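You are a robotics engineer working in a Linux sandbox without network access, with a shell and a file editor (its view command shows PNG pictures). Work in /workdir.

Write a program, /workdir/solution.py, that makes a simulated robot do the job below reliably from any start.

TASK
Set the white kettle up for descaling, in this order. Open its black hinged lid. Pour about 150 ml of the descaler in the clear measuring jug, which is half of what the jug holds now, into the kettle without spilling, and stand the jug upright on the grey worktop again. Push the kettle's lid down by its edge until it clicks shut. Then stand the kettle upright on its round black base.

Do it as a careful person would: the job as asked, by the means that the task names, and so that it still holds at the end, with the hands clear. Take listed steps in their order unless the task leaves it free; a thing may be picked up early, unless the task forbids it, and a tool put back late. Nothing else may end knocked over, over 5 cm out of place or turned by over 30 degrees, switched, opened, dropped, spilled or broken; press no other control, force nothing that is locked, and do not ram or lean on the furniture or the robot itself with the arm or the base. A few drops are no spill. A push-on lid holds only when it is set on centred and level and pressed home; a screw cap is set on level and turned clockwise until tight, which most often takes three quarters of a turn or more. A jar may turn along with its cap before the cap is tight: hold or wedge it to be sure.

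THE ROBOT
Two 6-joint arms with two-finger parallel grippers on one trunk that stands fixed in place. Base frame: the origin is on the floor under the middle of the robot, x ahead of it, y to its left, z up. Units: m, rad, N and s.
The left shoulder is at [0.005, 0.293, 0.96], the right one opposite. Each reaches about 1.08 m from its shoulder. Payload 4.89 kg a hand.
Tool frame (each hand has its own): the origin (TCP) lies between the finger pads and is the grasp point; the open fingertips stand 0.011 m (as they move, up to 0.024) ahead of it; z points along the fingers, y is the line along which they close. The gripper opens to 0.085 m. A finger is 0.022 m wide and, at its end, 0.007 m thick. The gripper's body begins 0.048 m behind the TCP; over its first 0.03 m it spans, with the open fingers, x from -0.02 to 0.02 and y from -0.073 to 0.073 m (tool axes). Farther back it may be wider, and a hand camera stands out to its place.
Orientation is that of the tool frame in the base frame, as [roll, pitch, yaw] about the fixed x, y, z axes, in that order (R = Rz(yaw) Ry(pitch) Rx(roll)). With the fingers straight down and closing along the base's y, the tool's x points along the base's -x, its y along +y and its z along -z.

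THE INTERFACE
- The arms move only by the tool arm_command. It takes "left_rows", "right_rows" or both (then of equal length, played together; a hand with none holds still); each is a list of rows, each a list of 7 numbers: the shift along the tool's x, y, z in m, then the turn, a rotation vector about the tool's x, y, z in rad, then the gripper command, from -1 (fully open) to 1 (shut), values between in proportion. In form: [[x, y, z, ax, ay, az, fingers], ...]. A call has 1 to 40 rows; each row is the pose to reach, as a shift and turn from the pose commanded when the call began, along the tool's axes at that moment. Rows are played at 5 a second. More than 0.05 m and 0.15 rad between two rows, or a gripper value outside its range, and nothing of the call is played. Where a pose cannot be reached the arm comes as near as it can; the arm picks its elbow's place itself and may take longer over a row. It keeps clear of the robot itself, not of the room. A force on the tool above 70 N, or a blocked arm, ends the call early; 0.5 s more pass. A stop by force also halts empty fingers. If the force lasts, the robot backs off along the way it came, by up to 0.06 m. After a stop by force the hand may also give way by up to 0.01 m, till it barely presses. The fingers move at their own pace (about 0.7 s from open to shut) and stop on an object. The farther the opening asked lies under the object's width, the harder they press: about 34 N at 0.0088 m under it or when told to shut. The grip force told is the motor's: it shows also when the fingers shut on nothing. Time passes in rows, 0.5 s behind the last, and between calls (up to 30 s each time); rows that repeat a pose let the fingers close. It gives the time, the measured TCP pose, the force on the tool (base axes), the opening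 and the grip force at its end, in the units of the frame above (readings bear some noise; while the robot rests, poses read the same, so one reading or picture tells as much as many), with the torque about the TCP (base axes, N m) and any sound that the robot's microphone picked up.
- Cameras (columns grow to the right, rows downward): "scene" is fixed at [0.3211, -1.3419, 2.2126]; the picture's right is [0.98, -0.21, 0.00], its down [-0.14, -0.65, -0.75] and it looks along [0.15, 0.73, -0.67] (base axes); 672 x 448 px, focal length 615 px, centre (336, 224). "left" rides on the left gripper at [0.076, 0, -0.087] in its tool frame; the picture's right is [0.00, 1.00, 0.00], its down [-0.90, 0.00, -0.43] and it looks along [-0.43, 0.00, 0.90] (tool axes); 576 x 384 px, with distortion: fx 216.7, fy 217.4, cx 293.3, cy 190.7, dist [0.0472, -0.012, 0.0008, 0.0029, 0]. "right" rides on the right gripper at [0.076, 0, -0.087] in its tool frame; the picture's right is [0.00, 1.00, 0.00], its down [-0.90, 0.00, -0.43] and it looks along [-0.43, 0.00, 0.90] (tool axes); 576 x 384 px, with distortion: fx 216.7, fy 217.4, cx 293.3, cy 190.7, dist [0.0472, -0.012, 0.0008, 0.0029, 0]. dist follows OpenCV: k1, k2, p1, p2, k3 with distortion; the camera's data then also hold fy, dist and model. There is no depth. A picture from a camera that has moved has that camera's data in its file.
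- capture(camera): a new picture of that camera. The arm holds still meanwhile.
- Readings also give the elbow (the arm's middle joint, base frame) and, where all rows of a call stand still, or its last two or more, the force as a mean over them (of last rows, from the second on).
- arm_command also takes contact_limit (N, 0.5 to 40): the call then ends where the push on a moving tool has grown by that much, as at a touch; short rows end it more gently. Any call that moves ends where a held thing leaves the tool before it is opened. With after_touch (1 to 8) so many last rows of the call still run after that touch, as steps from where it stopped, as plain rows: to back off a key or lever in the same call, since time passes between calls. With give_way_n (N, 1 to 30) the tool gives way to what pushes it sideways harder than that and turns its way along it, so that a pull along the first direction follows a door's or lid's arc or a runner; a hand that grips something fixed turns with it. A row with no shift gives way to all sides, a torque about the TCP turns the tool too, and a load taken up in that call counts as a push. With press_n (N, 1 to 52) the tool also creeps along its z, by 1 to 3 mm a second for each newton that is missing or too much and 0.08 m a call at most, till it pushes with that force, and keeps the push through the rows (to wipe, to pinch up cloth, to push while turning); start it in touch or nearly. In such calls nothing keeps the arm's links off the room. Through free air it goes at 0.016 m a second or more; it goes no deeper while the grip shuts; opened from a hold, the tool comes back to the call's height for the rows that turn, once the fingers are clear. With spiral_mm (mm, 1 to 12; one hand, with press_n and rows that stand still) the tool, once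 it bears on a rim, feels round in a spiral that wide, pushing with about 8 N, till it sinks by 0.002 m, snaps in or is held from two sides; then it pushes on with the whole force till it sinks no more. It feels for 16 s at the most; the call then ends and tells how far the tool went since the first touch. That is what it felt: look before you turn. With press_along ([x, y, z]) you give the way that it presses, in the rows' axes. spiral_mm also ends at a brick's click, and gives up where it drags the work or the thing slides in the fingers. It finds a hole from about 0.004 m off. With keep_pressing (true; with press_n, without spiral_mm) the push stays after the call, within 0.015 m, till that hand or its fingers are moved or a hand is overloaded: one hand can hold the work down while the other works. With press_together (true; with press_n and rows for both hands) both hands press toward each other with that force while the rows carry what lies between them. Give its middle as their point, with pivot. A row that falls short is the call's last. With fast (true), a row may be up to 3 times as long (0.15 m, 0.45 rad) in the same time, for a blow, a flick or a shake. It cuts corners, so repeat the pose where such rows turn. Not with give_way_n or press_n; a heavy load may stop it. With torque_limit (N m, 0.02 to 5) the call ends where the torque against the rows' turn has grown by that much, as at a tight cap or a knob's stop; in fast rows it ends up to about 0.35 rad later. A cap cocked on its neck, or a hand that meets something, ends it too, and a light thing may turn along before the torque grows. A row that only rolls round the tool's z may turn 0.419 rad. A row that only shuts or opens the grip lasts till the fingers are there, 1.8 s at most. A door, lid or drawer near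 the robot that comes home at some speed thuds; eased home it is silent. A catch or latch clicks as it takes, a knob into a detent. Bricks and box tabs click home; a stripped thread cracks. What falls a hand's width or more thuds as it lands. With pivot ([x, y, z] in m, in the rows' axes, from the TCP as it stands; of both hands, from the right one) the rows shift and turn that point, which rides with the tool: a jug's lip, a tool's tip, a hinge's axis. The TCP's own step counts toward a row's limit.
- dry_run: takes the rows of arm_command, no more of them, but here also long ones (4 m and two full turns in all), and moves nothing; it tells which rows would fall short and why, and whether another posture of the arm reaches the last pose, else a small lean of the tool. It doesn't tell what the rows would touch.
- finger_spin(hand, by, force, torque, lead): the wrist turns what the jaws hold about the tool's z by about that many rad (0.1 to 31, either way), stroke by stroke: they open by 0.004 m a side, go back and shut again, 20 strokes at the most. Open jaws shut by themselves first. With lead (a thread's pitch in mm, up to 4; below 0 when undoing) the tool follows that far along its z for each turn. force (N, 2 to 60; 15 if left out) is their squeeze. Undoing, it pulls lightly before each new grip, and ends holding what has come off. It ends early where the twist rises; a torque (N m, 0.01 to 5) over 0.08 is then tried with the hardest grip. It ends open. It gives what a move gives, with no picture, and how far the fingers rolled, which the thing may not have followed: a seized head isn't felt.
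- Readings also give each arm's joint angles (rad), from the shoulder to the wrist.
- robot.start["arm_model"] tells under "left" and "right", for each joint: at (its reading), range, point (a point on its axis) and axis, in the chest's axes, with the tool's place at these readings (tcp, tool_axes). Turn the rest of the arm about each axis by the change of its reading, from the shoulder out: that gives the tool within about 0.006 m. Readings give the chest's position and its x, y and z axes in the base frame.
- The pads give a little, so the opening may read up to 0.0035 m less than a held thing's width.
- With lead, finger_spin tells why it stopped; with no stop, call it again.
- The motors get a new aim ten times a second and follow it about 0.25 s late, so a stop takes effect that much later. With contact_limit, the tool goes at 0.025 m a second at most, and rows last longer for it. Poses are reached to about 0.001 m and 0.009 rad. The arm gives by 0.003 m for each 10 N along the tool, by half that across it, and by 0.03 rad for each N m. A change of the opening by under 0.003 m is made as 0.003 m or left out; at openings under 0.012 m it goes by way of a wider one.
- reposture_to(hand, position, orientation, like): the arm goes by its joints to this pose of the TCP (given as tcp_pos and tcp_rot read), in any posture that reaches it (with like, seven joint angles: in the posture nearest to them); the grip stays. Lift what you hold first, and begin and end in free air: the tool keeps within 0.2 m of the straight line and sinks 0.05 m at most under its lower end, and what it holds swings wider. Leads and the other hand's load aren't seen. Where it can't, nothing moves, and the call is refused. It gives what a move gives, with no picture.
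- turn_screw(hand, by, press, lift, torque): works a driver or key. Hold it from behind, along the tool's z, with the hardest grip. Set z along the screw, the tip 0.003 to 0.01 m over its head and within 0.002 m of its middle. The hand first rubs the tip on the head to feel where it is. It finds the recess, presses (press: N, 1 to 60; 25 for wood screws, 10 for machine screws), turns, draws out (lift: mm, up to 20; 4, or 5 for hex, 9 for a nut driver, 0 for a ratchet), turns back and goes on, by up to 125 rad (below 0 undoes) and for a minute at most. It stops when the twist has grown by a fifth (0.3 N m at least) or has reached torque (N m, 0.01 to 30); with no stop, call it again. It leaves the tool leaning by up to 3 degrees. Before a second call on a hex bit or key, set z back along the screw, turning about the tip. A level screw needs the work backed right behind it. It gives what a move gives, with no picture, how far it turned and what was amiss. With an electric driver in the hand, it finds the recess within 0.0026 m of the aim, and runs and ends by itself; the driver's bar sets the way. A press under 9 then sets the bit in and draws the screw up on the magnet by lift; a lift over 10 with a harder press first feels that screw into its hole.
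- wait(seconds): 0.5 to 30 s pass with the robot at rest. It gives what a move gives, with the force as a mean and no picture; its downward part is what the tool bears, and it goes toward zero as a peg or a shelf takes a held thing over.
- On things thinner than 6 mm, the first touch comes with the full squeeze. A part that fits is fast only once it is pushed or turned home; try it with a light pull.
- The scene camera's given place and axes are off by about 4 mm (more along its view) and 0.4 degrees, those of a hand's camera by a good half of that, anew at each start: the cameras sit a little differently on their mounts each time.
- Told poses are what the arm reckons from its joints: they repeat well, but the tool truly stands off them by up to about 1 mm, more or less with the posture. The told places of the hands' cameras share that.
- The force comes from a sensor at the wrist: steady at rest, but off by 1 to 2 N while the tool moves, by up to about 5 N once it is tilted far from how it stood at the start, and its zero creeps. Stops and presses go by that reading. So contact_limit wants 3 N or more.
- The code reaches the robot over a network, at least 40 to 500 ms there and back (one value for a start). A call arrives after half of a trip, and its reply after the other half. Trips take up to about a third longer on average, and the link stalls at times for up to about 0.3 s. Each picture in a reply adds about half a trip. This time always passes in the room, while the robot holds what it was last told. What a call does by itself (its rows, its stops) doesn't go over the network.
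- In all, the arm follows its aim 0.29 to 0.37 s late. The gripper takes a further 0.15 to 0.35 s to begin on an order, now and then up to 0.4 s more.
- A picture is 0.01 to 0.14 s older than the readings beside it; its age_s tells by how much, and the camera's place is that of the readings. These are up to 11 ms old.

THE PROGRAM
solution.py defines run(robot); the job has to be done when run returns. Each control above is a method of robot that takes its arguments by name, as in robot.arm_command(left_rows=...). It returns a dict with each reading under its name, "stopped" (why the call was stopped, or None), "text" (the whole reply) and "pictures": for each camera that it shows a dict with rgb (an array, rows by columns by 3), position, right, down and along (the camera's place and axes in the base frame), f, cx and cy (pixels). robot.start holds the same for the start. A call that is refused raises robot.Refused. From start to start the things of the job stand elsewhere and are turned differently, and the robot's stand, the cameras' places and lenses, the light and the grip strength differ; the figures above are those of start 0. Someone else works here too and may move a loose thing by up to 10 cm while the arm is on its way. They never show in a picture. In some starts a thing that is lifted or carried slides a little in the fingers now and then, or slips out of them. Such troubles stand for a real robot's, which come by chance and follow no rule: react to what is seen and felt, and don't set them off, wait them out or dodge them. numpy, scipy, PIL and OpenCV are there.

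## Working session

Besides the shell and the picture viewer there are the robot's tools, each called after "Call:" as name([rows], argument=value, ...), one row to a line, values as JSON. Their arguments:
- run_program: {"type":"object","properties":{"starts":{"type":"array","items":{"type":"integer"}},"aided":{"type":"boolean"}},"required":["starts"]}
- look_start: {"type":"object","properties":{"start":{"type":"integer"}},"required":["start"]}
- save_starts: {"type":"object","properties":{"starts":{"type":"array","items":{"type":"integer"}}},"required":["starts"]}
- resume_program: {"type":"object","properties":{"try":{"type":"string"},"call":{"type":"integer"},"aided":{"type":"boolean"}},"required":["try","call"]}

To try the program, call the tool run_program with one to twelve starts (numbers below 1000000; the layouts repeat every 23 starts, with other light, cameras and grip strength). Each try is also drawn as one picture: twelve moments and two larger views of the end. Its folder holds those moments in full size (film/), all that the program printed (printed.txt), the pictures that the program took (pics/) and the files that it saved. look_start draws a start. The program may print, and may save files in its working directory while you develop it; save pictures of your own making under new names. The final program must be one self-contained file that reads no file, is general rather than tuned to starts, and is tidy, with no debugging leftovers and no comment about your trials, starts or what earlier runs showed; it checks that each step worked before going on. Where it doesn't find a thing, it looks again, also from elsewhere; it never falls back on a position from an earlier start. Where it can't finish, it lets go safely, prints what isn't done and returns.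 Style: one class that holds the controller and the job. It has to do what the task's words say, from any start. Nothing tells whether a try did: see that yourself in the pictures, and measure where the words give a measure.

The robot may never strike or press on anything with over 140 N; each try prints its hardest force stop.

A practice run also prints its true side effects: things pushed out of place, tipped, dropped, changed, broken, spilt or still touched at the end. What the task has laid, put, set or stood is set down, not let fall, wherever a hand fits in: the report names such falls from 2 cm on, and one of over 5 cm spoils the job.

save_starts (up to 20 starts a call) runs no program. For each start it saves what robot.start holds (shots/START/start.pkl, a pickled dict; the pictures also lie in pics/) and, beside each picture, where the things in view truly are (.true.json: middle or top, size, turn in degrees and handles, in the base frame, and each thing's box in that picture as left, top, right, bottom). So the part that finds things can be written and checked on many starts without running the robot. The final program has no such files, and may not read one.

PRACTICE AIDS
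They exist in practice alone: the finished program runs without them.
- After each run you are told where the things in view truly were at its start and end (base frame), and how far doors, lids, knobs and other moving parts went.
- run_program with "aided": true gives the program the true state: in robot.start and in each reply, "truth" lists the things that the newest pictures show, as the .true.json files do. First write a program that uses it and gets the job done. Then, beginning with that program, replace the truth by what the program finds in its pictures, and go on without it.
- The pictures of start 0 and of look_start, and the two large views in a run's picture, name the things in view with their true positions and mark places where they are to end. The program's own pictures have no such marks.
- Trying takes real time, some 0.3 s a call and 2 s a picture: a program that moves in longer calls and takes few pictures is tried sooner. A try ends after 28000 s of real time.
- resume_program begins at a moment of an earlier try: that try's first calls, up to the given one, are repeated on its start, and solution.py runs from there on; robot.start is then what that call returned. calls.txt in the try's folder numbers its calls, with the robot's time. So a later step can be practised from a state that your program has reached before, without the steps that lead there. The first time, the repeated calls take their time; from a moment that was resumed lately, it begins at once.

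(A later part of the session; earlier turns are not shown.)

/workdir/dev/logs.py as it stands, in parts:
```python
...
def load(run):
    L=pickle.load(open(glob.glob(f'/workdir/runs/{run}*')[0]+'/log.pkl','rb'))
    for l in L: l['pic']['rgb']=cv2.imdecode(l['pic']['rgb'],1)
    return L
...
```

Call:
run_program(starts=[0,1,2,3,6,9], aided=true)

```text
start 0: the program ran to its end; ended at 291 s after 142 calls; force stops 0; side effects: measuring jug tipped; spilled 152 ml or g; measuring jug is still touched; something was spilt; picture: runs/018_start0/film.png
truly, at the start (base frame, m): kettle lid middle [0.527, -0.05, 1.109], turned to -0.0 degrees (shut 0.0, open 82.0); measuring jug middle [0.464, 0.215, 0.982], turned 87.0 degrees; kettle middle [0.535, -0.077, 1.008], turned -73.0 degrees; sink unit worktop top [0.649, -0.025, 0.91], turned -90.0 degrees; kettle base top [0.818, -0.075, 0.927], turned -155.0 degrees; kettle switch middle [0.45, -0.128, 0.932], turned to -0.0 degrees (shut 0.0, open 14.0)
truly, at the end (base frame, m): kettle lid middle [0.817, -0.076, 1.125], turned to -0.0 degrees (shut 0.0, open 82.0); measuring jug middle [0.561, 0.151, 1.264], turned 174.0 degrees; kettle middle [0.82, -0.104, 1.024], turned -82.0 degrees; sink unit worktop top [0.649, -0.025, 0.91], turned -90.0 degrees; crumpled cloth middle [0.723, 0.171, 0.942], turned -150.0 degrees
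truly, parts that move: kettle lid turns from 0 (shut) to 82 (open) degrees: -0 at the start, -0 to 82 on the way, -0 at the end; kettle switch turns from 0 (shut) to 14 (open) degrees: -0 at the start, -0 to -0 on the way, 0 at the end; top sink unit drawer slides from 0 (shut) to 475 (open) mm: 0 at the start, 0 to 0 on the way, 0 at the end; tap spout turns from 0 (shut) to 60 (open) degrees: 0 at the start, 0 to 0 on the way, 0 at the end; top left spares cabinet drawer slides from 0 (shut) to 117 (open) mm: 0 at the start, 0 to 0 on the way, 0 at the end; second sink unit drawer slides from 0 (shut) to 475 (open) mm: 0 at the start, 0 to 0 on the way, 0 at the end; tap lever turns from 0 (shut) to 40 (open) degrees: -0 at the start, -0 to -0 on the way, -0 at the end; middle left spares cabinet drawer slides from 0 (shut) to 117 (open) mm: 0 at the start, 0 to 0 on the way, 0 at the end
snap j held [ 7  0 -4] [ 0 -2  0] 49.0/32
snap j  [6 0 0] [0 0 0]
Of 290 ml, 165 ml were poured by weight and 165 ml by the level.
snap k  [11  3  0] [  0   0 -10]
snap k held [-1  5  3] [0 2 2] 37.7/31
snap k held [0 3 3] [ 1  0 -1] 37.7/31
Done.

start 1: the program ran to its end; ended at 271 s after 129 calls; force stops 0; side effects: measuring jug tipped; spilled 174 ml or g; measuring jug is still touched; something was spilt; picture: runs/018_start1/film.png
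truly, at the start (base frame, m): kettle lid middle [0.431, -0.151, 1.109], turned to -0.0 degrees (shut 0.0, open 82.0); measuring jug middle [0.41, 0.133, 0.982], turned -71.0 degrees; kettle middle [0.457, -0.162, 1.008], turned -22.0 degrees; sink unit worktop top [0.649, -0.075, 0.91], turned -90.0 degrees; kettle base top [0.734, -0.204, 0.927], turned -100.0 degrees; kettle switch middle [0.444, -0.26, 0.932], turned to -0.0 degrees (shut 0.0, open 14.0)
truly, at the end (base frame, m): kettle lid middle [0.733, -0.202, 1.125], turned to -0.0 degrees (shut 0.0, open 82.0); measuring jug middle [0.558, 0.151, 1.262], turned -173.0 degrees; kettle middle [0.76, -0.196, 1.024], turned 15.0 degrees; sink unit worktop top [0.649, -0.075, 0.91], turned -90.0 degrees; crumpled cloth middle [0.723, 0.121, 0.942], turned -150.0 degrees
truly, parts that move: kettle lid turns from 0 (shut) to 82 (open) degrees: -0 at the start, -0 to 82 on the way, -0 at the end; kettle switch turns from 0 (shut) to 14 (open) degrees: -0 at the start, -0 to -0 on the way, 0 at the end; top sink unit drawer slides from 0 (shut) to 475 (open) mm: 0 at the start, 0 to 0 on the way, 0 at the end; top left spares cabinet drawer slides from 0 (shut) to 117 (open) mm: 0 at the start, 0 to 0 on the way, 0 at the end; middle left spares cabinet drawer slides from 0 (shut) to 117 (open) mm: 0 at the start, 0 to 0 on the way, 0 at the end
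snap j held [ 6  1 -4] [ 0 -1 -1] 48.7/21
snap j held [ 5 -1 -4] [-1 -1 -1] 48.7/20
snap j held [ 8  2 -5] [ 0 -2 -1] 48.7/21
snap j  [7 2 0] [ 0  0 -1]
Of 290 ml, 151 ml were poured by weight and 151 ml by the level.
snap k held [ 7  3 -6] [ 1 -2  0] 42.5/22
snap k held [ 5  3 -4] [ 1 -2  0] 43.7/22
snap k  [-2  1 -1] [ 0  0 -3]
Done.

start 2: the program crashed; ended at 299 s after 134 calls; force stops 0; side effects: none; picture: runs/018_start2/film.png
truly, at the start (base frame, m): kettle lid middle [0.414, -0.156, 1.109], turned to -0.0 degrees (shut 0.0, open 82.0); measuring jug middle [0.524, 0.18, 0.982], turned -113.0 degrees; kettle middle [0.412, -0.128, 1.008], turned 95.0 degrees; sink unit worktop top [0.649, -0.025, 0.91], turned -90.0 degrees; kettle base top [0.798, -0.191, 0.927], turned -100.0 degrees; kettle switch middle [0.506, -0.096, 0.932], turned to -0.0 degrees (shut 0.0, open 14.0)
truly, at the end (base frame, m): kettle lid middle [0.8, -0.191, 1.125], turned to -0.0 degrees (shut 0.0, open 82.0); measuring jug middle [0.518, 0.161, 0.982], turned -110.0 degrees; kettle middle [0.788, -0.166, 1.024], turned 117.0 degrees; sink unit worktop top [0.649, -0.025, 0.91], turned -90.0 degrees; crumpled cloth middle [0.723, 0.171, 0.942], turned -150.0 degrees; top sink unit drawer middle [0.586, -0.045, 0.779], slid to 0.0 (shut 0.0, open 0.475); kettle base cord middle [0.851, -0.025, 0.964]; washing-up liquid middle [0.891, 0.215, 1.022], turned -80.0 degrees
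truly, parts that move: kettle lid turns from 0 (shut) to 82 (open) degrees: -0 at the start, -0 to 82 on the way, -0 at the end; kettle switch turns from 0 (shut) to 14 (open) degrees: -0 at the start, -0 to -0 on the way, 0 at the end; top sink unit drawer slides from 0 (shut) to 475 (open) mm: 0 at the start, 0 to 0 on the way, 0 at the end; second sink unit drawer slides from 0 (shut) to 475 (open) mm: 0 at the start, 0 to 0 on the way, 0 at the end; top left spares cabinet drawer slides from 0 (shut) to 117 (open) mm: 0 at the start, 0 to 0 on the way, 0 at the end; middle left spares cabinet drawer slides from 0 (shut) to 117 (open) mm: 0 at the start, 0 to 0 on the way, 0 at the end
snap j held [ 9  3 -9] [ 2 -3  3] 48.3/36
snap j held [11  0 -9] [ 0 -3  4] 48.3/36
snap j  [8 0 0] [0 0 4]
Of 290 ml, 164 ml were poured by weight and 164 ml by the level.
snap k  [6 0 0] [0 0 6]
Trouble at 179 s: the hand met something on its way to the kettle.
snap k held [-8 -4  9] [-1  4 -3] 36.3/37
snap k held [-4 -7 -4] [-2  2  2] 35.1/40
snap k  [-2 -2 -1] [ 0  0 -2]
Done.
Traceback (most recent call last):
  File "solution.py", line 1042, in run
    if DUMP: dump_jug(s)
             ~~~~~~~~^^^
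  File "solution.py", line 1033, in dump_jug
    s.take(hand,'jug',grip,0.07,(0.04,0.058));s.load[hand]='jug',inv(grip);s.carry(hand,[JUG_LIFT@jug])
                                                                           ~~~~~~~^^^^^^^^^^^^^^^^^^^^^
  File "solution.py", line 697, in carry
    return self.follow(hand, np.asarray(places) @ inv(self.load[hand][1]), step, angle, touch)
           ~~~~~~~~~~~^^^^^^^^^^^^^^^^^^^^^^^^^^^^^^^^^^^^^^^^^^^^^^^^^^^^^^^^^^^^^^^^^^^^^^^^
  File "solution.py", line 341, in follow
    raise Trouble(f"the {hand} arm didn't get there: {stopped or 'it fell short'}")
RuntimeError: the left arm didn't get there: stopped in row 5 (left hand): the held thing left the tool; the commanded pose is now the measured one

start 3: the program ran to its end; ended at 279 s after 140 calls; force stops 0; side effects: measuring jug tipped; spilled 154 ml or g; measuring jug is still touched; something was spilt; picture: runs/018_start3/film.png
truly, at the start (base frame, m): kettle lid middle [0.545, -0.124, 1.109], turned to -0.0 degrees (shut 0.0, open 82.0); measuring jug middle [0.517, 0.132, 0.982], turned -90.0 degrees; kettle middle [0.537, -0.151, 1.008], turned -106.0 degrees; sink unit worktop top [0.699, -0.075, 0.91], turned -90.0 degrees; kettle base top [0.896, -0.208, 0.927], turned -93.0 degrees; kettle switch middle [0.437, -0.148, 0.932], turned to -0.0 degrees (shut 0.0, open 14.0)
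truly, at the end (base frame, m): kettle lid middle [0.898, -0.209, 1.125], turned to -0.0 degrees (shut 0.0, open 82.0); measuring jug middle [0.558, 0.151, 1.263], turned -179.0 degrees; kettle middle [0.89, -0.236, 1.024], turned -105.0 degrees; sink unit worktop top [0.699, -0.075, 0.91], turned -90.0 degrees
truly, parts that move: kettle lid turns from 0 (shut) to 82 (open) degrees: -0 at the start, -0 to 82 on the way, -0 at the end; kettle switch turns from 0 (shut) to 14 (open) degrees: -0 at the start, -0 to -0 on the way, 0 at the end; top sink unit drawer slides from 0 (shut) to 475 (open) mm: 0 at the start, 0 to 0 on the way, 0 at the end; second sink unit drawer slides from 0 (shut) to 475 (open) mm: 0 at the start, 0 to 0 on the way, 0 at the end; top left spares cabinet drawer slides from 0 (shut) to 117 (open) mm: 0 at the start, 0 to 0 on the way, 0 at the end; middle left spares cabinet drawer slides from 0 (shut) to 117 (open) mm: 0 at the start, 0 to 0 on the way, 0 at the end; bottom left spares cabinet drawer slides from 0 (shut) to 117 (open) mm: 0 at the start, 0 to 0 on the way, 0 at the end; top middle spares cabinet drawer slides from 0 (shut) to 117 (open) mm: 0 at the start, 0 to 0 on the way, 0 at the end
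snap j held [ 6  0 -4] [ 0 -1  0] 48.6/24
snap j held [ 6 -1 -4] [ 0 -2  0] 48.6/24
snap j held [ 7  0 -5] [ 0 -2 -1] 48.6/24
snap j  [6 0 0] [0 0 0]
Of 290 ml, 154 ml were poured by weight and 154 ml by the level.
snap k held [ 3  4 -2] [0 0 1] 39.7/26
snap k held [ 3 -4 -3] [-1 -1  0] 40.6/26
Done.

start 6: the program ran to its end; ended at 742 s after 335 calls; force stops 0; side effects: measuring jug tipped; spilled 98 ml or g; measuring jug is still touched; something was spilt; picture: runs/018_start6/film.png
truly, at the start (base frame, m): kettle lid middle [0.551, -0.11, 1.109], turned to -0.0 degrees (shut 0.0, open 82.0); measuring jug middle [0.447, 0.142, 0.982], turned -75.0 degrees; kettle middle [0.579, -0.108, 1.008], turned 5.0 degrees; sink unit worktop top [0.649, -0.075, 0.91], turned -90.0 degrees; kettle base top [0.838, -0.242, 0.927], turned -104.0 degrees
truly, at the end (base frame, m): kettle lid middle [0.839, -0.244, 1.125], turned to -0.0 degrees (shut 0.0, open 82.0); measuring jug middle [0.554, 0.15, 1.26], turned 169.0 degrees; kettle middle [0.826, -0.269, 1.024], turned -115.0 degrees; sink unit worktop top [0.649, -0.075, 0.91], turned -90.0 degrees; crumpled cloth middle [0.723, 0.121, 0.942], turned -150.0 degrees
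truly, parts that move: kettle lid turns from 0 (shut) to 82 (open) degrees: -0 at the start, -0 to 82 on the way, -0 at the end; kettle switch turns from 0 (shut) to 14 (open) degrees: -0 at the start, -0 to -0 on the way, 0 at the end; top sink unit drawer slides from 0 (shut) to 475 (open) mm: 0 at the start, 0 to 0 on the way, 0 at the end; tap spout turns from 0 (shut) to 60 (open) degrees: 0 at the start, 0 to 0 on the way, 0 at the end; tap lever turns from 0 (shut) to 40 (open) degrees: -0 at the start, -0 to -0 on the way, -0 at the end; top left spares cabinet drawer slides from 0 (shut) to 117 (open) mm: 0 at the start, 0 to 0 on the way, 0 at the end; middle left spares cabinet drawer slides from 0 (shut) to 117 (open) mm: 0 at the start, 0 to 0 on the way, 0 at the end; top middle spares cabinet drawer slides from 0 (shut) to 117 (open) mm: 0 at the start, 0 to 0 on the way, 0 at the end
Trouble at 187 s: too little runs out of the jug.
Skipping a view: no way to look from there
Skipping a view: no way to look from there
Skipping a view: the left arm didn't get there: it fell short
Trouble at 390 s: too little runs out of the jug.
Skipping a view: no way to look from there
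Skipping a view: no way to look from there
Skipping a view: the left arm didn't get there: it fell short
snap j held [ 6  0 -4] [ 0 -1  0] 48.6/39
snap j held [  7  -1 -18] [ 0 -2  0] 48.3/21
snap j held [  9   1 -19] [ 0 -3  0] 48.3/39
snap j held [  7   1 -24] [ 0 -2  4] 46.9/39
snap j  [ 3 -1  0] [0 0 4]
Of 290 ml, 147 ml were poured by weight and 147 ml by the level.
snap k held [-5  4  5] [0 3 2] 36.4/40
snap k held [-1  5  5] [2 0 0] 36.4/40
Done.

start 9: the program ran to its end; ended at 279 s after 135 calls; force stops 0; side effects: measuring jug tipped; spilled 126 ml or g; measuring jug is still touched; something was spilt; picture: runs/018_start9/film.png
truly, at the start (base frame, m): kettle lid middle [0.456, -0.076, 1.109], turned to -0.0 degrees (shut 0.0, open 82.0); measuring jug middle [0.535, 0.136, 0.982], turned -77.0 degrees; kettle middle [0.459, -0.103, 1.008], turned -83.0 degrees; sink unit worktop top [0.649, -0.025, 0.91], turned -90.0 degrees; kettle base top [0.848, -0.114, 0.927], turned -102.0 degrees; kettle switch middle [0.366, -0.139, 0.932], turned to -0.0 degrees (shut 0.0, open 14.0)
truly, at the end (base frame, m): kettle lid middle [0.847, -0.115, 1.125], turned to -0.0 degrees (shut 0.0, open 82.0); measuring jug middle [0.56, 0.15, 1.262], turned -167.0 degrees; kettle middle [0.819, -0.113, 1.024], turned 177.0 degrees; sink unit worktop top [0.649, -0.025, 0.91], turned -90.0 degrees; crumpled cloth middle [0.723, 0.171, 0.942], turned -150.0 degrees
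truly, parts that move: kettle lid turns from 0 (shut) to 82 (open) degrees: -0 at the start, -0 to 82 on the way, -0 at the end; kettle switch turns from 0 (shut) to 14 (open) degrees: -0 at the start, -0 to -0 on the way, 0 at the end; top sink unit drawer slides from 0 (shut) to 475 (open) mm: 0 at the start, 0 to 0 on the way, 0 at the end; top left spares cabinet drawer slides from 0 (shut) to 117 (open) mm: 0 at the start, 0 to 0 on the way, 0 at the end; middle left spares cabinet drawer slides from 0 (shut) to 117 (open) mm: 0 at the start, 0 to 0 on the way, 0 at the end
snap j held [ 7  0 -4] [ 0 -1  1] 48.8/37
snap j held [ 4  0 -3] [ 0 -1  0] 48.8/37
snap j held [ 7  1 -3] [ 0 -1  1] 48.8/36
snap j  [4 1 0] [0 0 1]
Of 290 ml, 147 ml were poured by weight and 147 ml by the level.
snap k held [-5 -6  6] [-1  4 -1] 36.0/39
snap k held [-5 -2  1] [0 2 1] 35.2/39
Done.
```

```bash
cd /workdir; python3 - <<'E'
import pickle,numpy as np
import matplotlib; matplotlib.use('Agg'); import matplotlib.pyplot as plt
E
python3 - <<'E'
import pickle,numpy as np,cv2
ims=[]
for s,V0,rem in[(0,296,152),(1,293,174),(2,216,0),(3,241,154),(6,281,98),(9,254,126)]:
    W=np.array(pickle.load(open(f'/workdir/runs/018_start{s}/weights.pkl','rb')))
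    print('start',s,'V0',V0,'left',rem)
    k=0;n=0
    while k<len(W) and n<15:
        m=k
        while m<len(W) and abs(W[m,2]-W[k,2])<0.01: m+=1
        w=W[k:m];n+=1
        print('  t%.0f..%.1f tilt %.1f/%.1f w0 %.0f:'%(w[0,0],w[-1,0]-w[0,0],w[0,2],w[0,3],w[0,1]),' '.join('%.0f'%v for v in w[1:,1]-w[0,1]))
        k=m
E
```

```text
start 0 V0 296 left 152
  t103..2.3 tilt 54.1/53.3 w0 -539: -2 -19
  t108..2.2 tilt 56.6/56.2 w0 -601: -11 -3
  t112..4.6 tilt 59.1/57.7 w0 -604: 3 4 6 8
  t119..4.6 tilt 61.6/60.5 w0 -635: 1 5 9 10
  t125..6.9 tilt 64.1/63.9 w0 -598: 10 16 20 32 33 33
  t134..4.6 tilt 66.6/65.8 w0 -530: 4 4 10 11
  t141..2.3 tilt 69.1/68.7 w0 -564: 20 37
start 1 V0 293 left 174
  t85..2.3 tilt 54.1/54.6 w0 -532: -3 2
  t89..2.3 tilt 56.6/57.8 w0 -554: -5 -3
  t94..6.8 tilt 59.1/60.4 w0 -560: 4 8 13 17 23 22
  t102..8.0 tilt 61.6/62.6 w0 -548: 11 21 32 34 42 45 45
  t113..6.8 tilt 64.1/65.5 w0 -439: 9 14 25 30 34 32
  t122..2.3 tilt 65.1/66.4 w0 -407: 5 8
start 2 V0 216 left 0
  t89..4.8 tilt 54.1/57.3 w0 -156: 5 7 15 14
  t96..4.7 tilt 56.6/59.9 w0 -126: 5 5 5 -1
  t103..8.4 tilt 59.1/61.9 w0 -113: -1 9 23 28 38 38 40
  t114..2.4 tilt 61.6/64.3 w0 -8: 20 43
start 3 V0 241 left 154
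  t84..4.1 tilt 54.1/56.0 w0 -487: 7 9 9 7
  t90..4.2 tilt 56.6/58.9 w0 -454: -3 -1 0 2
  t96..4.2 tilt 59.1/60.9 w0 -467: 4 8 9 15
  t102..6.3 tilt 61.6/63.8 w0 -412: 14 24 36 40 44 46
  t111..9.5 tilt 64.1/65.5 w0 -382: 16 18 22 30 30 33 34 35 31
  t122..5.2 tilt 65.1/66.7 w0 -333: 0 2 4 5 4
  t129..2.1 tilt 66.1/67.6 w0 -323: 5 5
start 6 V0 281 left 98
  t122..4.3 tilt 54.1/52.7 w0 -499: 3 5 3
  t129..5.8 tilt 56.6/55.2 w0 -492: -2 -4 -9 -8
  t137..5.7 tilt 59.1/58.1 w0 -477: 4 2 -2 -1
  t146..5.7 tilt 61.6/60.5 w0 -594: 6 8 9 7
  t154..7.2 tilt 64.1/63.1 w0 -454: 9 21 23 27 32
  t164..5.8 tilt 66.6/65.4 w0 -475: 12 12 14 15
  t173..5.7 tilt 69.1/68.1 w0 -411: 7 7 9 14
  t181..5.8 tilt 71.6/70.7 w0 -405: 12 17 19 20
  t307..5.7 tilt 60.2/58.9 w0 -366: -2 -2 -3 -2
  t316..5.7 tilt 61.6/60.0 w0 -371: 3 -1 1 4
  t324..5.8 tilt 62.8/61.6 w0 -372: 1 -4 -1 -1
  t332..5.8 tilt 64.1/62.8 w0 -420: 3 2 6 4
  t341..5.7 tilt 65.1/64.2 w0 -390: 1 -4 -4 -3
  t349..5.7 tilt 66.2/65.0 w0 -387: -5 -5 0 -3
  t358..5.8 tilt 67.5/66.2 w0 -398: -1 -3 -2 -9
start 9 V0 254 left 126
  t84..2.2 tilt 54.1/55.4 w0 -452: -10 -11
  t88..2.2 tilt 56.6/56.8 w0 -421: 0 1
  t93..4.4 tilt 59.1/60.1 w0 -397: 4 5 6 8
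  t99..5.4 tilt 61.6/62.6 w0 -366: 10 18 23 25 29
  t107..5.4 tilt 64.1/65.1 w0 -355: 11 18 24 27 30
  t114..4.4 tilt 66.6/67.8 w0 -254: 8 13 13 15
  t120..4.4 tilt 68.3/68.9 w0 -230: 4 6 9 10
  t127..2.1 tilt 69.3/70.1 w0 -249: 5 7Traceback (most recent call last):
  File "<stdin>", line 2, in <module>
ModuleNotFoundError: No module named 'matplotlib'
```

```bash
cd /workdir; ls; ls src dev runs | head -100; wc -l src/*.py; cat src/a_head.py src/b_arm.py
```

```text
dev
pics
runs
shots
solution.py
src
start0
dev:
aid.py
base.py
cover.py
cover2.py
diag.py
e1.py
e10.py
e11.py
e12.py
e2.py
e3.py
e4.py
e5.py
e6.py
e7.py
e8.py
e9.py
geo.py
last.sh
logs.py
m_left0.png
m_left1.png
m_right0.png
m_right1.png
m_scene0.png
m_scene1.png
mk.sh
mock.py
mont.py
o.png
o2.png
table.py

runs:
002_start1
004_start0
005_start0
006_start0
007_start0
008_start0
009_start0
010_start0
011_start0
012_start1
012_start2
012_start3
012_start4
012_start5
012_start6
013_start1
013_start2
013_start3
013_start6
013_start7
013_start9
014_start0
015_start0
016_start9
017_start9
018_start0
018_start1
018_start2
018_start3
018_start6
018_start9

src:
a_head.py
b_arm.py
c_motion.py
d_plan.py
f_job.py
  115 src/a_head.py
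  188 src/b_arm.py
  155 src/c_motion.py
  173 src/d_plan.py
  334 src/f_job.py
  965 total
"""Set the kettle up for descaling: open its lid, pour in descaler, shut the lid, stand it on its base.

Poses are 4 x 4 matrices in the base frame. A thing's own frame has its origin under its axis,
z up and x toward its handle.
"""
import contextlib
import itertools

import cv2
import numpy as np
from scipy.spatial.distance import cdist
from scipy.spatial.transform import Rotation

X, Y, Z = np.eye(3)
DEG = np.pi / 180
HANDS = ("right", "left")
SIDE = {"left": 1, "right": -1}
OTHER = {"left": "right", "right": "left"}
FULL_GAP = 0.0853
UPPER_ARM, FOREARM, WRIST_OFFSET, WRIST_LINK, HAND_LENGTH = 0.425, 0.392, 0.134, 0.1, 0.242

WORKTOP_Z = 0.91
WORKTOP_DEPTH, WORKTOP_WIDTH = 0.596, 0.572
HINGE = np.array([0.0585, 0.0, 0.199])
KNOB = np.array([-0.016, 0.0, 0.2235])
LID_OPEN = 82 * DEG
KETTLE_BAR = 0.1215
JUG_LIP = np.array([-0.072, 0.0, 0.145])
JUG_FLOOR, JUG_INSIDE, JUG_FLARE = 0.003, 0.0475, 0.069
BASE_SEAT = 0.017
KETTLE_LIFT = 0.045
JAW_ROLL = 28 * DEG
SLANTS = (30 * DEG,)

inv = np.linalg.inv
Trouble = RuntimeError


def unit(v):
    return v / np.linalg.norm(v, axis=-1, keepdims=True)


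def dot(a, b):
    return np.sum(a * b, axis=-1)


def wrap(angle):
    return (angle + np.pi) % (2 * np.pi) - np.pi


def heading(angle):
    return np.stack([np.cos(angle), np.sin(angle), np.zeros_like(angle)], -1)


def pose(position, rotation=np.eye(3)):
    result = np.eye(4)
    result[:3, :3], result[:3, 3] = rotation, position
    return result


def frame(position, z, x):
    """The pose whose z axis is z and whose x axis lies as near to x as it can."""
    z = unit(z)
    x = unit(x - z * (x @ z))
    return pose(position, np.stack([x, np.cross(z, x), z], 1))


def turn(axis, angle, about=np.zeros(3)):
    rotation = Rotation.from_rotvec(axis * angle).as_matrix()
    return pose(about - rotation @ about, rotation)


def standing(x, y, yaw, height=0.0):
    return pose([x, y, WORKTOP_Z + height]) @ turn(Z, yaw)


def yaw_of(place):
    return np.arctan2(place[1, 0], place[0, 0])


def tilt_of(place):
    return np.arccos(np.clip(place[2, 2], -1, 1))


def moved(place, points):
    return points @ np.swapaxes(place[..., :3, :3], -1, -2) + place[..., None, :3, 3]


def apart(a, b):
    """Distance and angle between two poses."""
    return np.linalg.norm(a[:3, 3] - b[:3, 3]), Rotation.from_matrix(a[:3, :3].T @ b[:3, :3]).magnitude()


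def through(places, step=0.03, angle=0.12):
    """Poses along straight lines through the given ones, at most step and angle apart."""
    result = [places[0]]
    for a, b in zip(places, places[1:]):
        spin = Rotation.from_matrix(a[:3, :3].T @ b[:3, :3]).as_rotvec()
        shift = b[:3, 3] - a[:3, 3]
        count = max(1, int(np.ceil(max(np.linalg.norm(shift) / step, np.linalg.norm(spin) / angle))))
        shares = np.arange(1, count + 1)[:, None] / count
        for share, rotation in zip(shares, Rotation.from_rotvec(shares * spin).as_matrix()):
            result.append(pose(a[:3, 3] + share * shift, a[:3, :3] @ rotation))
    return np.array(result)


def ring(radius, height, count, start=0.0, stop=2 * np.pi):
    angles = start + (stop - start) * (np.arange(count) + 0.5) / count
    return heading(angles) * radius + height * Z


BACK = pose(-0.075 * Z)
JUG_LIFT = pose(0.11 * Z)


class KettleJob:
    """The two-arm controller and the job that it does."""

    def __init__(self, robot):
        self.robot = robot
        self.readings = dict(robot.start)
        self.aim = {hand: self.tool(hand) for hand in HANDS}
        self.fingers = {hand: -1.0 for hand in HANDS}
        self.heard = ""
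        self.corner = None
        self.place = {}
        self.lid = 0.0
        self.load = {}
        self.reserved = {}
        self.parked = {}
        for hand in HANDS:
            _, centres, radii = self.arm_balls(hand, self.inverse(hand, self.rest_pose(hand)[None]), FULL_GAP)
            self.parked[hand] = centres[0], radii
        self.full = None
        self.poured = 0.0

    # ---- Arm geometry ----

    @staticmethod
    def inverse(hand, tools):
        """Joint angles (elbow up, hand under the wrist) for tool poses; NaN where out of reach."""
        side = SIDE[hand]
        along, across = tools[:, :3, 2], tools[:, :3, 0]
        wrist = tools[:, :3, 3] - HAND_LENGTH * along - [0.06, side * 0.42, 0.96]
        with np.errstate(invalid="ignore", divide="ignore"):
            swing = np.arctan2(wrist[:, 1], wrist[:, 0]) + side * np.arcsin(WRIST_OFFSET / np.hypot(*wrist[:, :2].T))
            out = heading(swing)
            inward = -side * np.cross(Z, out)
            yaw = np.arccos(np.clip(dot(inward, along), -1, 1))
            normal = (inward * np.cos(yaw)[:, None] - along) / np.sin(yaw)[:, None]
            pitch = np.arctan2(dot(normal, out), normal[:, 2])
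            link = out * np.cos(pitch)[:, None] - np.sin(pitch)[:, None] * Z
            reach, rise = dot(wrist - WRIST_LINK * link, out), (wrist - WRIST_LINK * link)[:, 2]
            elbow = np.arccos((reach ** 2 + rise ** 2 - UPPER_ARM ** 2 - FOREARM ** 2) / (2 * UPPER_ARM * FOREARM))
            lift = np.arctan2(reach, rise) - np.arctan2(FOREARM * np.sin(elbow), UPPER_ARM + FOREARM * np.cos(elbow))
            bend = wrap(lift + elbow - pitch - 1.8) + 1.8
            roll = np.arctan2(side * dot(np.cross(link, across), along), -dot(link, across))
        return np.stack([-side * swing, lift, elbow, bend, yaw, roll], 1)

    @staticmethod
    def forward(hand, joints):
        """Tool poses, and the centres and radii of balls that cover the arm, for joint angles."""
        side = SIDE[hand]
        _, lift, elbow, bend, yaw, roll = joints.T[:, :, None]
        out = heading(-side * joints[:, 0])
        inward = -side * np.cross(Z, out)
        root = np.array([0.06, side * 0.42, 0.96]) + 0 * out
        middle = root + UPPER_ARM * (out * np.sin(lift) + Z * np.cos(lift))
        first = middle + FOREARM * (out * np.sin(lift + elbow) + Z * np.cos(lift + elbow))
        pitch = lift + elbow - bend
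        link, normal = out * np.cos(pitch) - Z * np.sin(pitch), out * np.sin(pitch) + Z * np.cos(pitch)
        second = first + WRIST_OFFSET * inward
        wrist = second + WRIST_LINK * link
        along = inward * np.cos(yaw) - normal * np.sin(yaw)
        across = side * np.cross(along, link) * np.sin(roll) - link * np.cos(roll)
        tools = np.tile(np.eye(4), (len(joints), 1, 1))
        tools[:, :3] = np.stack([across, np.cross(along, across), along, wrist + HAND_LENGTH * along], 2)
        balls = [(root + (middle - root) * k / 5 + 0.138 * inward, 0.068) for k in range(6)] + [(middle, 0.068)]
        balls += [(middle + (first - middle) * k / 7, 0.05) for k in range(1, 8)]
        balls += [(centre, 0.052) for centre in (first + 0.06 * inward, second - 0.02 * link, second + 0.04 * link,
                                                 wrist - 0.02 * along, wrist + 0.03 * along, wrist + 0.075 * along)]
        return tools, np.stack([centre for centre, _ in balls], 1), np.array([radius for _, radius in balls])

    @staticmethod
    def hand_balls(gap):
        """Balls (x, y, z, radius) that cover the gripper and its camera; the first six are the fingers'."""
        fingers = [(0, gap / 2 + 0.005, 0.007, 0.012), (0, gap / 2 + 0.008, -0.012, 0.013),
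                   (0, gap / 2 + 0.017, -0.035, 0.019), (0, 0.05, -0.075, 0.025), (0.08, 0.018, -0.102, 0.028)]
        pairs = [(x, sign * y, z, radius) for x, y, z, radius in fingers for sign in (1, -1)]
        return np.array(pairs + [(0, 0, -0.088, 0.04), (0, 0, -0.125, 0.042), (0.05, 0, -0.13, 0.025),
                                 (-0.045, 0, -0.13, 0.02)])

    # ---- Clearance ----

    def columns(self, name):
        """Upright cylinders (x, y, radius, bottom, top) that cover a standing thing."""
        parts = {
            "kettle": [(0, 0, 0.078, 0, 0.07), (0, 0, 0.072, 0.07, 0.13), (0, 0, 0.066, 0.13, 0.209),
                       (-0.016, 0, 0.012, 0.2, 0.228), (-0.063, 0, 0.02, 0.16, 0.2), (0.121, 0, 0.015, 0.035, 0.19),
                       (0.097, 0, 0.015, 0.035, 0.192), (0.075, 0, 0.015, 0.035, 0.192), (0.05, -0.092, 0.02, 0, 0.032)],
            "jug": [(0, 0, 0.061, 0, 0.146), (-0.054, 0, 0.019, 0.11, 0.146), (0.072, 0, 0.014, 0.12, 0.144),
                    (0.091, 0, 0.014, 0.035, 0.144)],
            "base": [(0, 0, 0.09, 0, 0.023)]}[name]
        if name == "kettle" and self.lid > 0.5:
            parts += [(0.052, 0.018 * k, 0.016, 0.2, 0.303 - 0.003 * k * k) for k in range(-3, 4)]
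            parts += [(0.068, 0, 0.014, 0.26, 0.29)]
        parts, place = np.array(parts), self.place[name]
        centres = moved(place, parts[:, :3] * [1, 1, 0])
        return np.column_stack([centres[:, :2], parts[:, 2], parts[:, 3:] + place[2, 3]])

    @staticmethod
    def hull(name):
        """Points on the outside of a thing, in its own frame."""
        if name == "jug":
            return np.vstack([ring(0.05 + 0.069 * z, z, 14) for z in (0, 0.05, 0.1, 0.145)]
                             + [JUG_LIP, (0.102, 0, 0.035), (0.102, 0, 0.09), (0.102, 0, 0.14)])
        return np.vstack([ring(0.078 - 0.092 * z, z, 16) for z in (0, 0.06, 0.13, 0.2)]
                         + [(-0.081, 0, 0.196), (0.048, -0.124, 0.02), (0.079, -0.107, 0.02)]
                         + [(0.137, y, z) for y in (-0.012, 0.012) for z in (0.05, 0.11, 0.17)])

    def room_distance(self, points, worktop=True):
        """Distance of points from the furniture and what stands about, placed from the worktop's near right corner."""
        if self.corner is None or "kettle" not in self.place:
            return np.minimum(np.maximum(points[..., 2] - 1.17, 0.25 - points[..., 0]), 0.74 - points[..., 0])
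        x, y = self.corner
        wall = max(x + WORKTOP_DEPTH, self.place["base"][0, 3] + 0.108 if "base" in self.place else 0)
        boxes = [(wall, -2, 0, 2, 2, 3), (wall - 0.21, -2, 1.42, 2, y + 0.06, 3), (wall - 0.2, -2, 0, 2, y - 0.07, 1.1),
                 (wall - 0.28, y + 0.75, 0, 2, 2, 1.25), (-1, -0.15, 0, 0.1, 0.15, 1.0)]
        boxes = np.array(boxes + [(0.22, -2, 0, 2, 2, WORKTOP_Z)] * worktop)
        outside = np.maximum(boxes[:, :3] - points[..., None, :], points[..., None, :] - boxes[:, 3:])
        distance = (np.linalg.norm(np.maximum(outside, 0), axis=-1) + np.minimum(outside.max(-1), 0)).min(-1)
        clutter = np.array([(x + 0.372, y + 0.482, 0.08, 0, 0.98), (x + 0.54, y + 0.526, 0.04, 0, 1.14),
                            (wall, y + 0.321, 0.035, 1.02, 1.12)])
        return np.minimum(distance, self.column_distance(points, clutter))

    @staticmethod
    def column_distance(points, columns):
        x, y, z = (points[..., k, None] for k in range(3))
        wide = np.hypot(x - columns[:, 0], y - columns[:, 1]) - columns[:, 2]
        high = np.maximum(columns[:, 3] - z, z - columns[:, 4])
        return (np.hypot(np.maximum(wide, 0), np.maximum(high, 0)) + np.minimum(np.maximum(wide, high), 0)).min(-1)

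    def arm_balls(self, hand, joints, gap):
        """Tool poses, and the centres and radii of the balls of the arm followed by those of its hand."""
        tools, centres, radii = self.forward(hand, joints)
        balls = self.hand_balls(gap)
        return tools, np.concatenate([centres, moved(tools, balls[:, :3])], 1), np.append(radii, balls[:, 3])

    @contextlib.contextmanager
    def supposing(self, lid=None, **places):
        """Lets plans be tried with the lid or things placed otherwise."""
        kept = self.place, self.lid
        self.place, self.lid = {**self.place, **places}, self.lid if lid is None else lid
        yield
        self.place, self.lid = kept

    def clearance(self, hand, joints, gap=FULL_GAP, near=None, load=None, alone=False):
        """The least room around an arm at these joint angles.

        The gripper and its load may come close to the thing named by near. With alone, the other
        arm is taken to be parked.
        """
        tools, centres, radii = self.arm_balls(hand, joints, gap)
        room = [self.room_distance(centres[:, 4:]) - radii[4:]]
        carried = {name for name, _ in self.load.values()} | {load[0] if load else None}
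        points = moved(tools @ load[1], self.hull(load[0])) if load else None
        for name in set(self.place) - carried:
            free = self.column_distance(centres, self.columns(name)) - radii
            room.append(free[:, :20] if name == near else free)
            if load and name != near:
                room.append(self.column_distance(points, self.columns(name)))
        if load:
            room.append(self.room_distance(points, worktop=False))
        spread = np.linalg.norm(centres[:, 20:, None] - centres[:, None, :13], axis=-1)
        room.append(spread - radii[20:, None] - radii[:13])
        others, sizes = self.parked[OTHER[hand]] if alone else self.occupied(OTHER[hand])
        room.append(cdist(centres.reshape(-1, 3), others).reshape(len(centres), len(radii), -1) - radii[:, None] - sizes - 0.01)
        return min(free.min() for free in room)

    def occupied(self, hand):
        """Balls that cover an arm and its load as it stands, and wherever it is about to go."""
        tools, centres, radii = self.arm_balls(hand, np.vstack([self.joints(hand), *self.reserved.get(hand, ())]), FULL_GAP)
        if hand in self.load:
            name, grip = self.load[hand]
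            points = moved(tools @ grip, self.hull(name)[::2])
            centres, radii = np.concatenate([centres, points], 1), np.append(radii, np.full(points.shape[1], 0.02))
        return centres.reshape(-1, 3), np.tile(radii, len(tools))

    @staticmethod
    def slack(joints):
        """How far (rad) a run of joint angles keeps from the joints' ends and from awkward postures."""
        if not np.isfinite(joints).all() or np.abs(np.diff(joints, axis=0)).max(initial=0) > 0.6:
            return -1.0
        low, high = np.array([[-1.6, -1.3, 0.25, -1.0, 0.2, -3.0], [1.6, 1.8, 2.75, 4.6, 2.9, 3.0]])
        return min((joints - low).min(), (high - joints).min())

    def ease(self, hand, poses, alone=True, **options):
        """A score from 0 to 2 for the room and reach along these tool poses; -1 where they can't be made."""
        joints = self.inverse(hand, np.asarray(poses))
        slack = self.slack(joints)
        room = self.clearance(hand, joints, alone=alone, **options) if slack >= 0 else 0
        return -1.0 if room < 0.004 else 2 * min(room / 0.025, slack / 0.25, 1)
```

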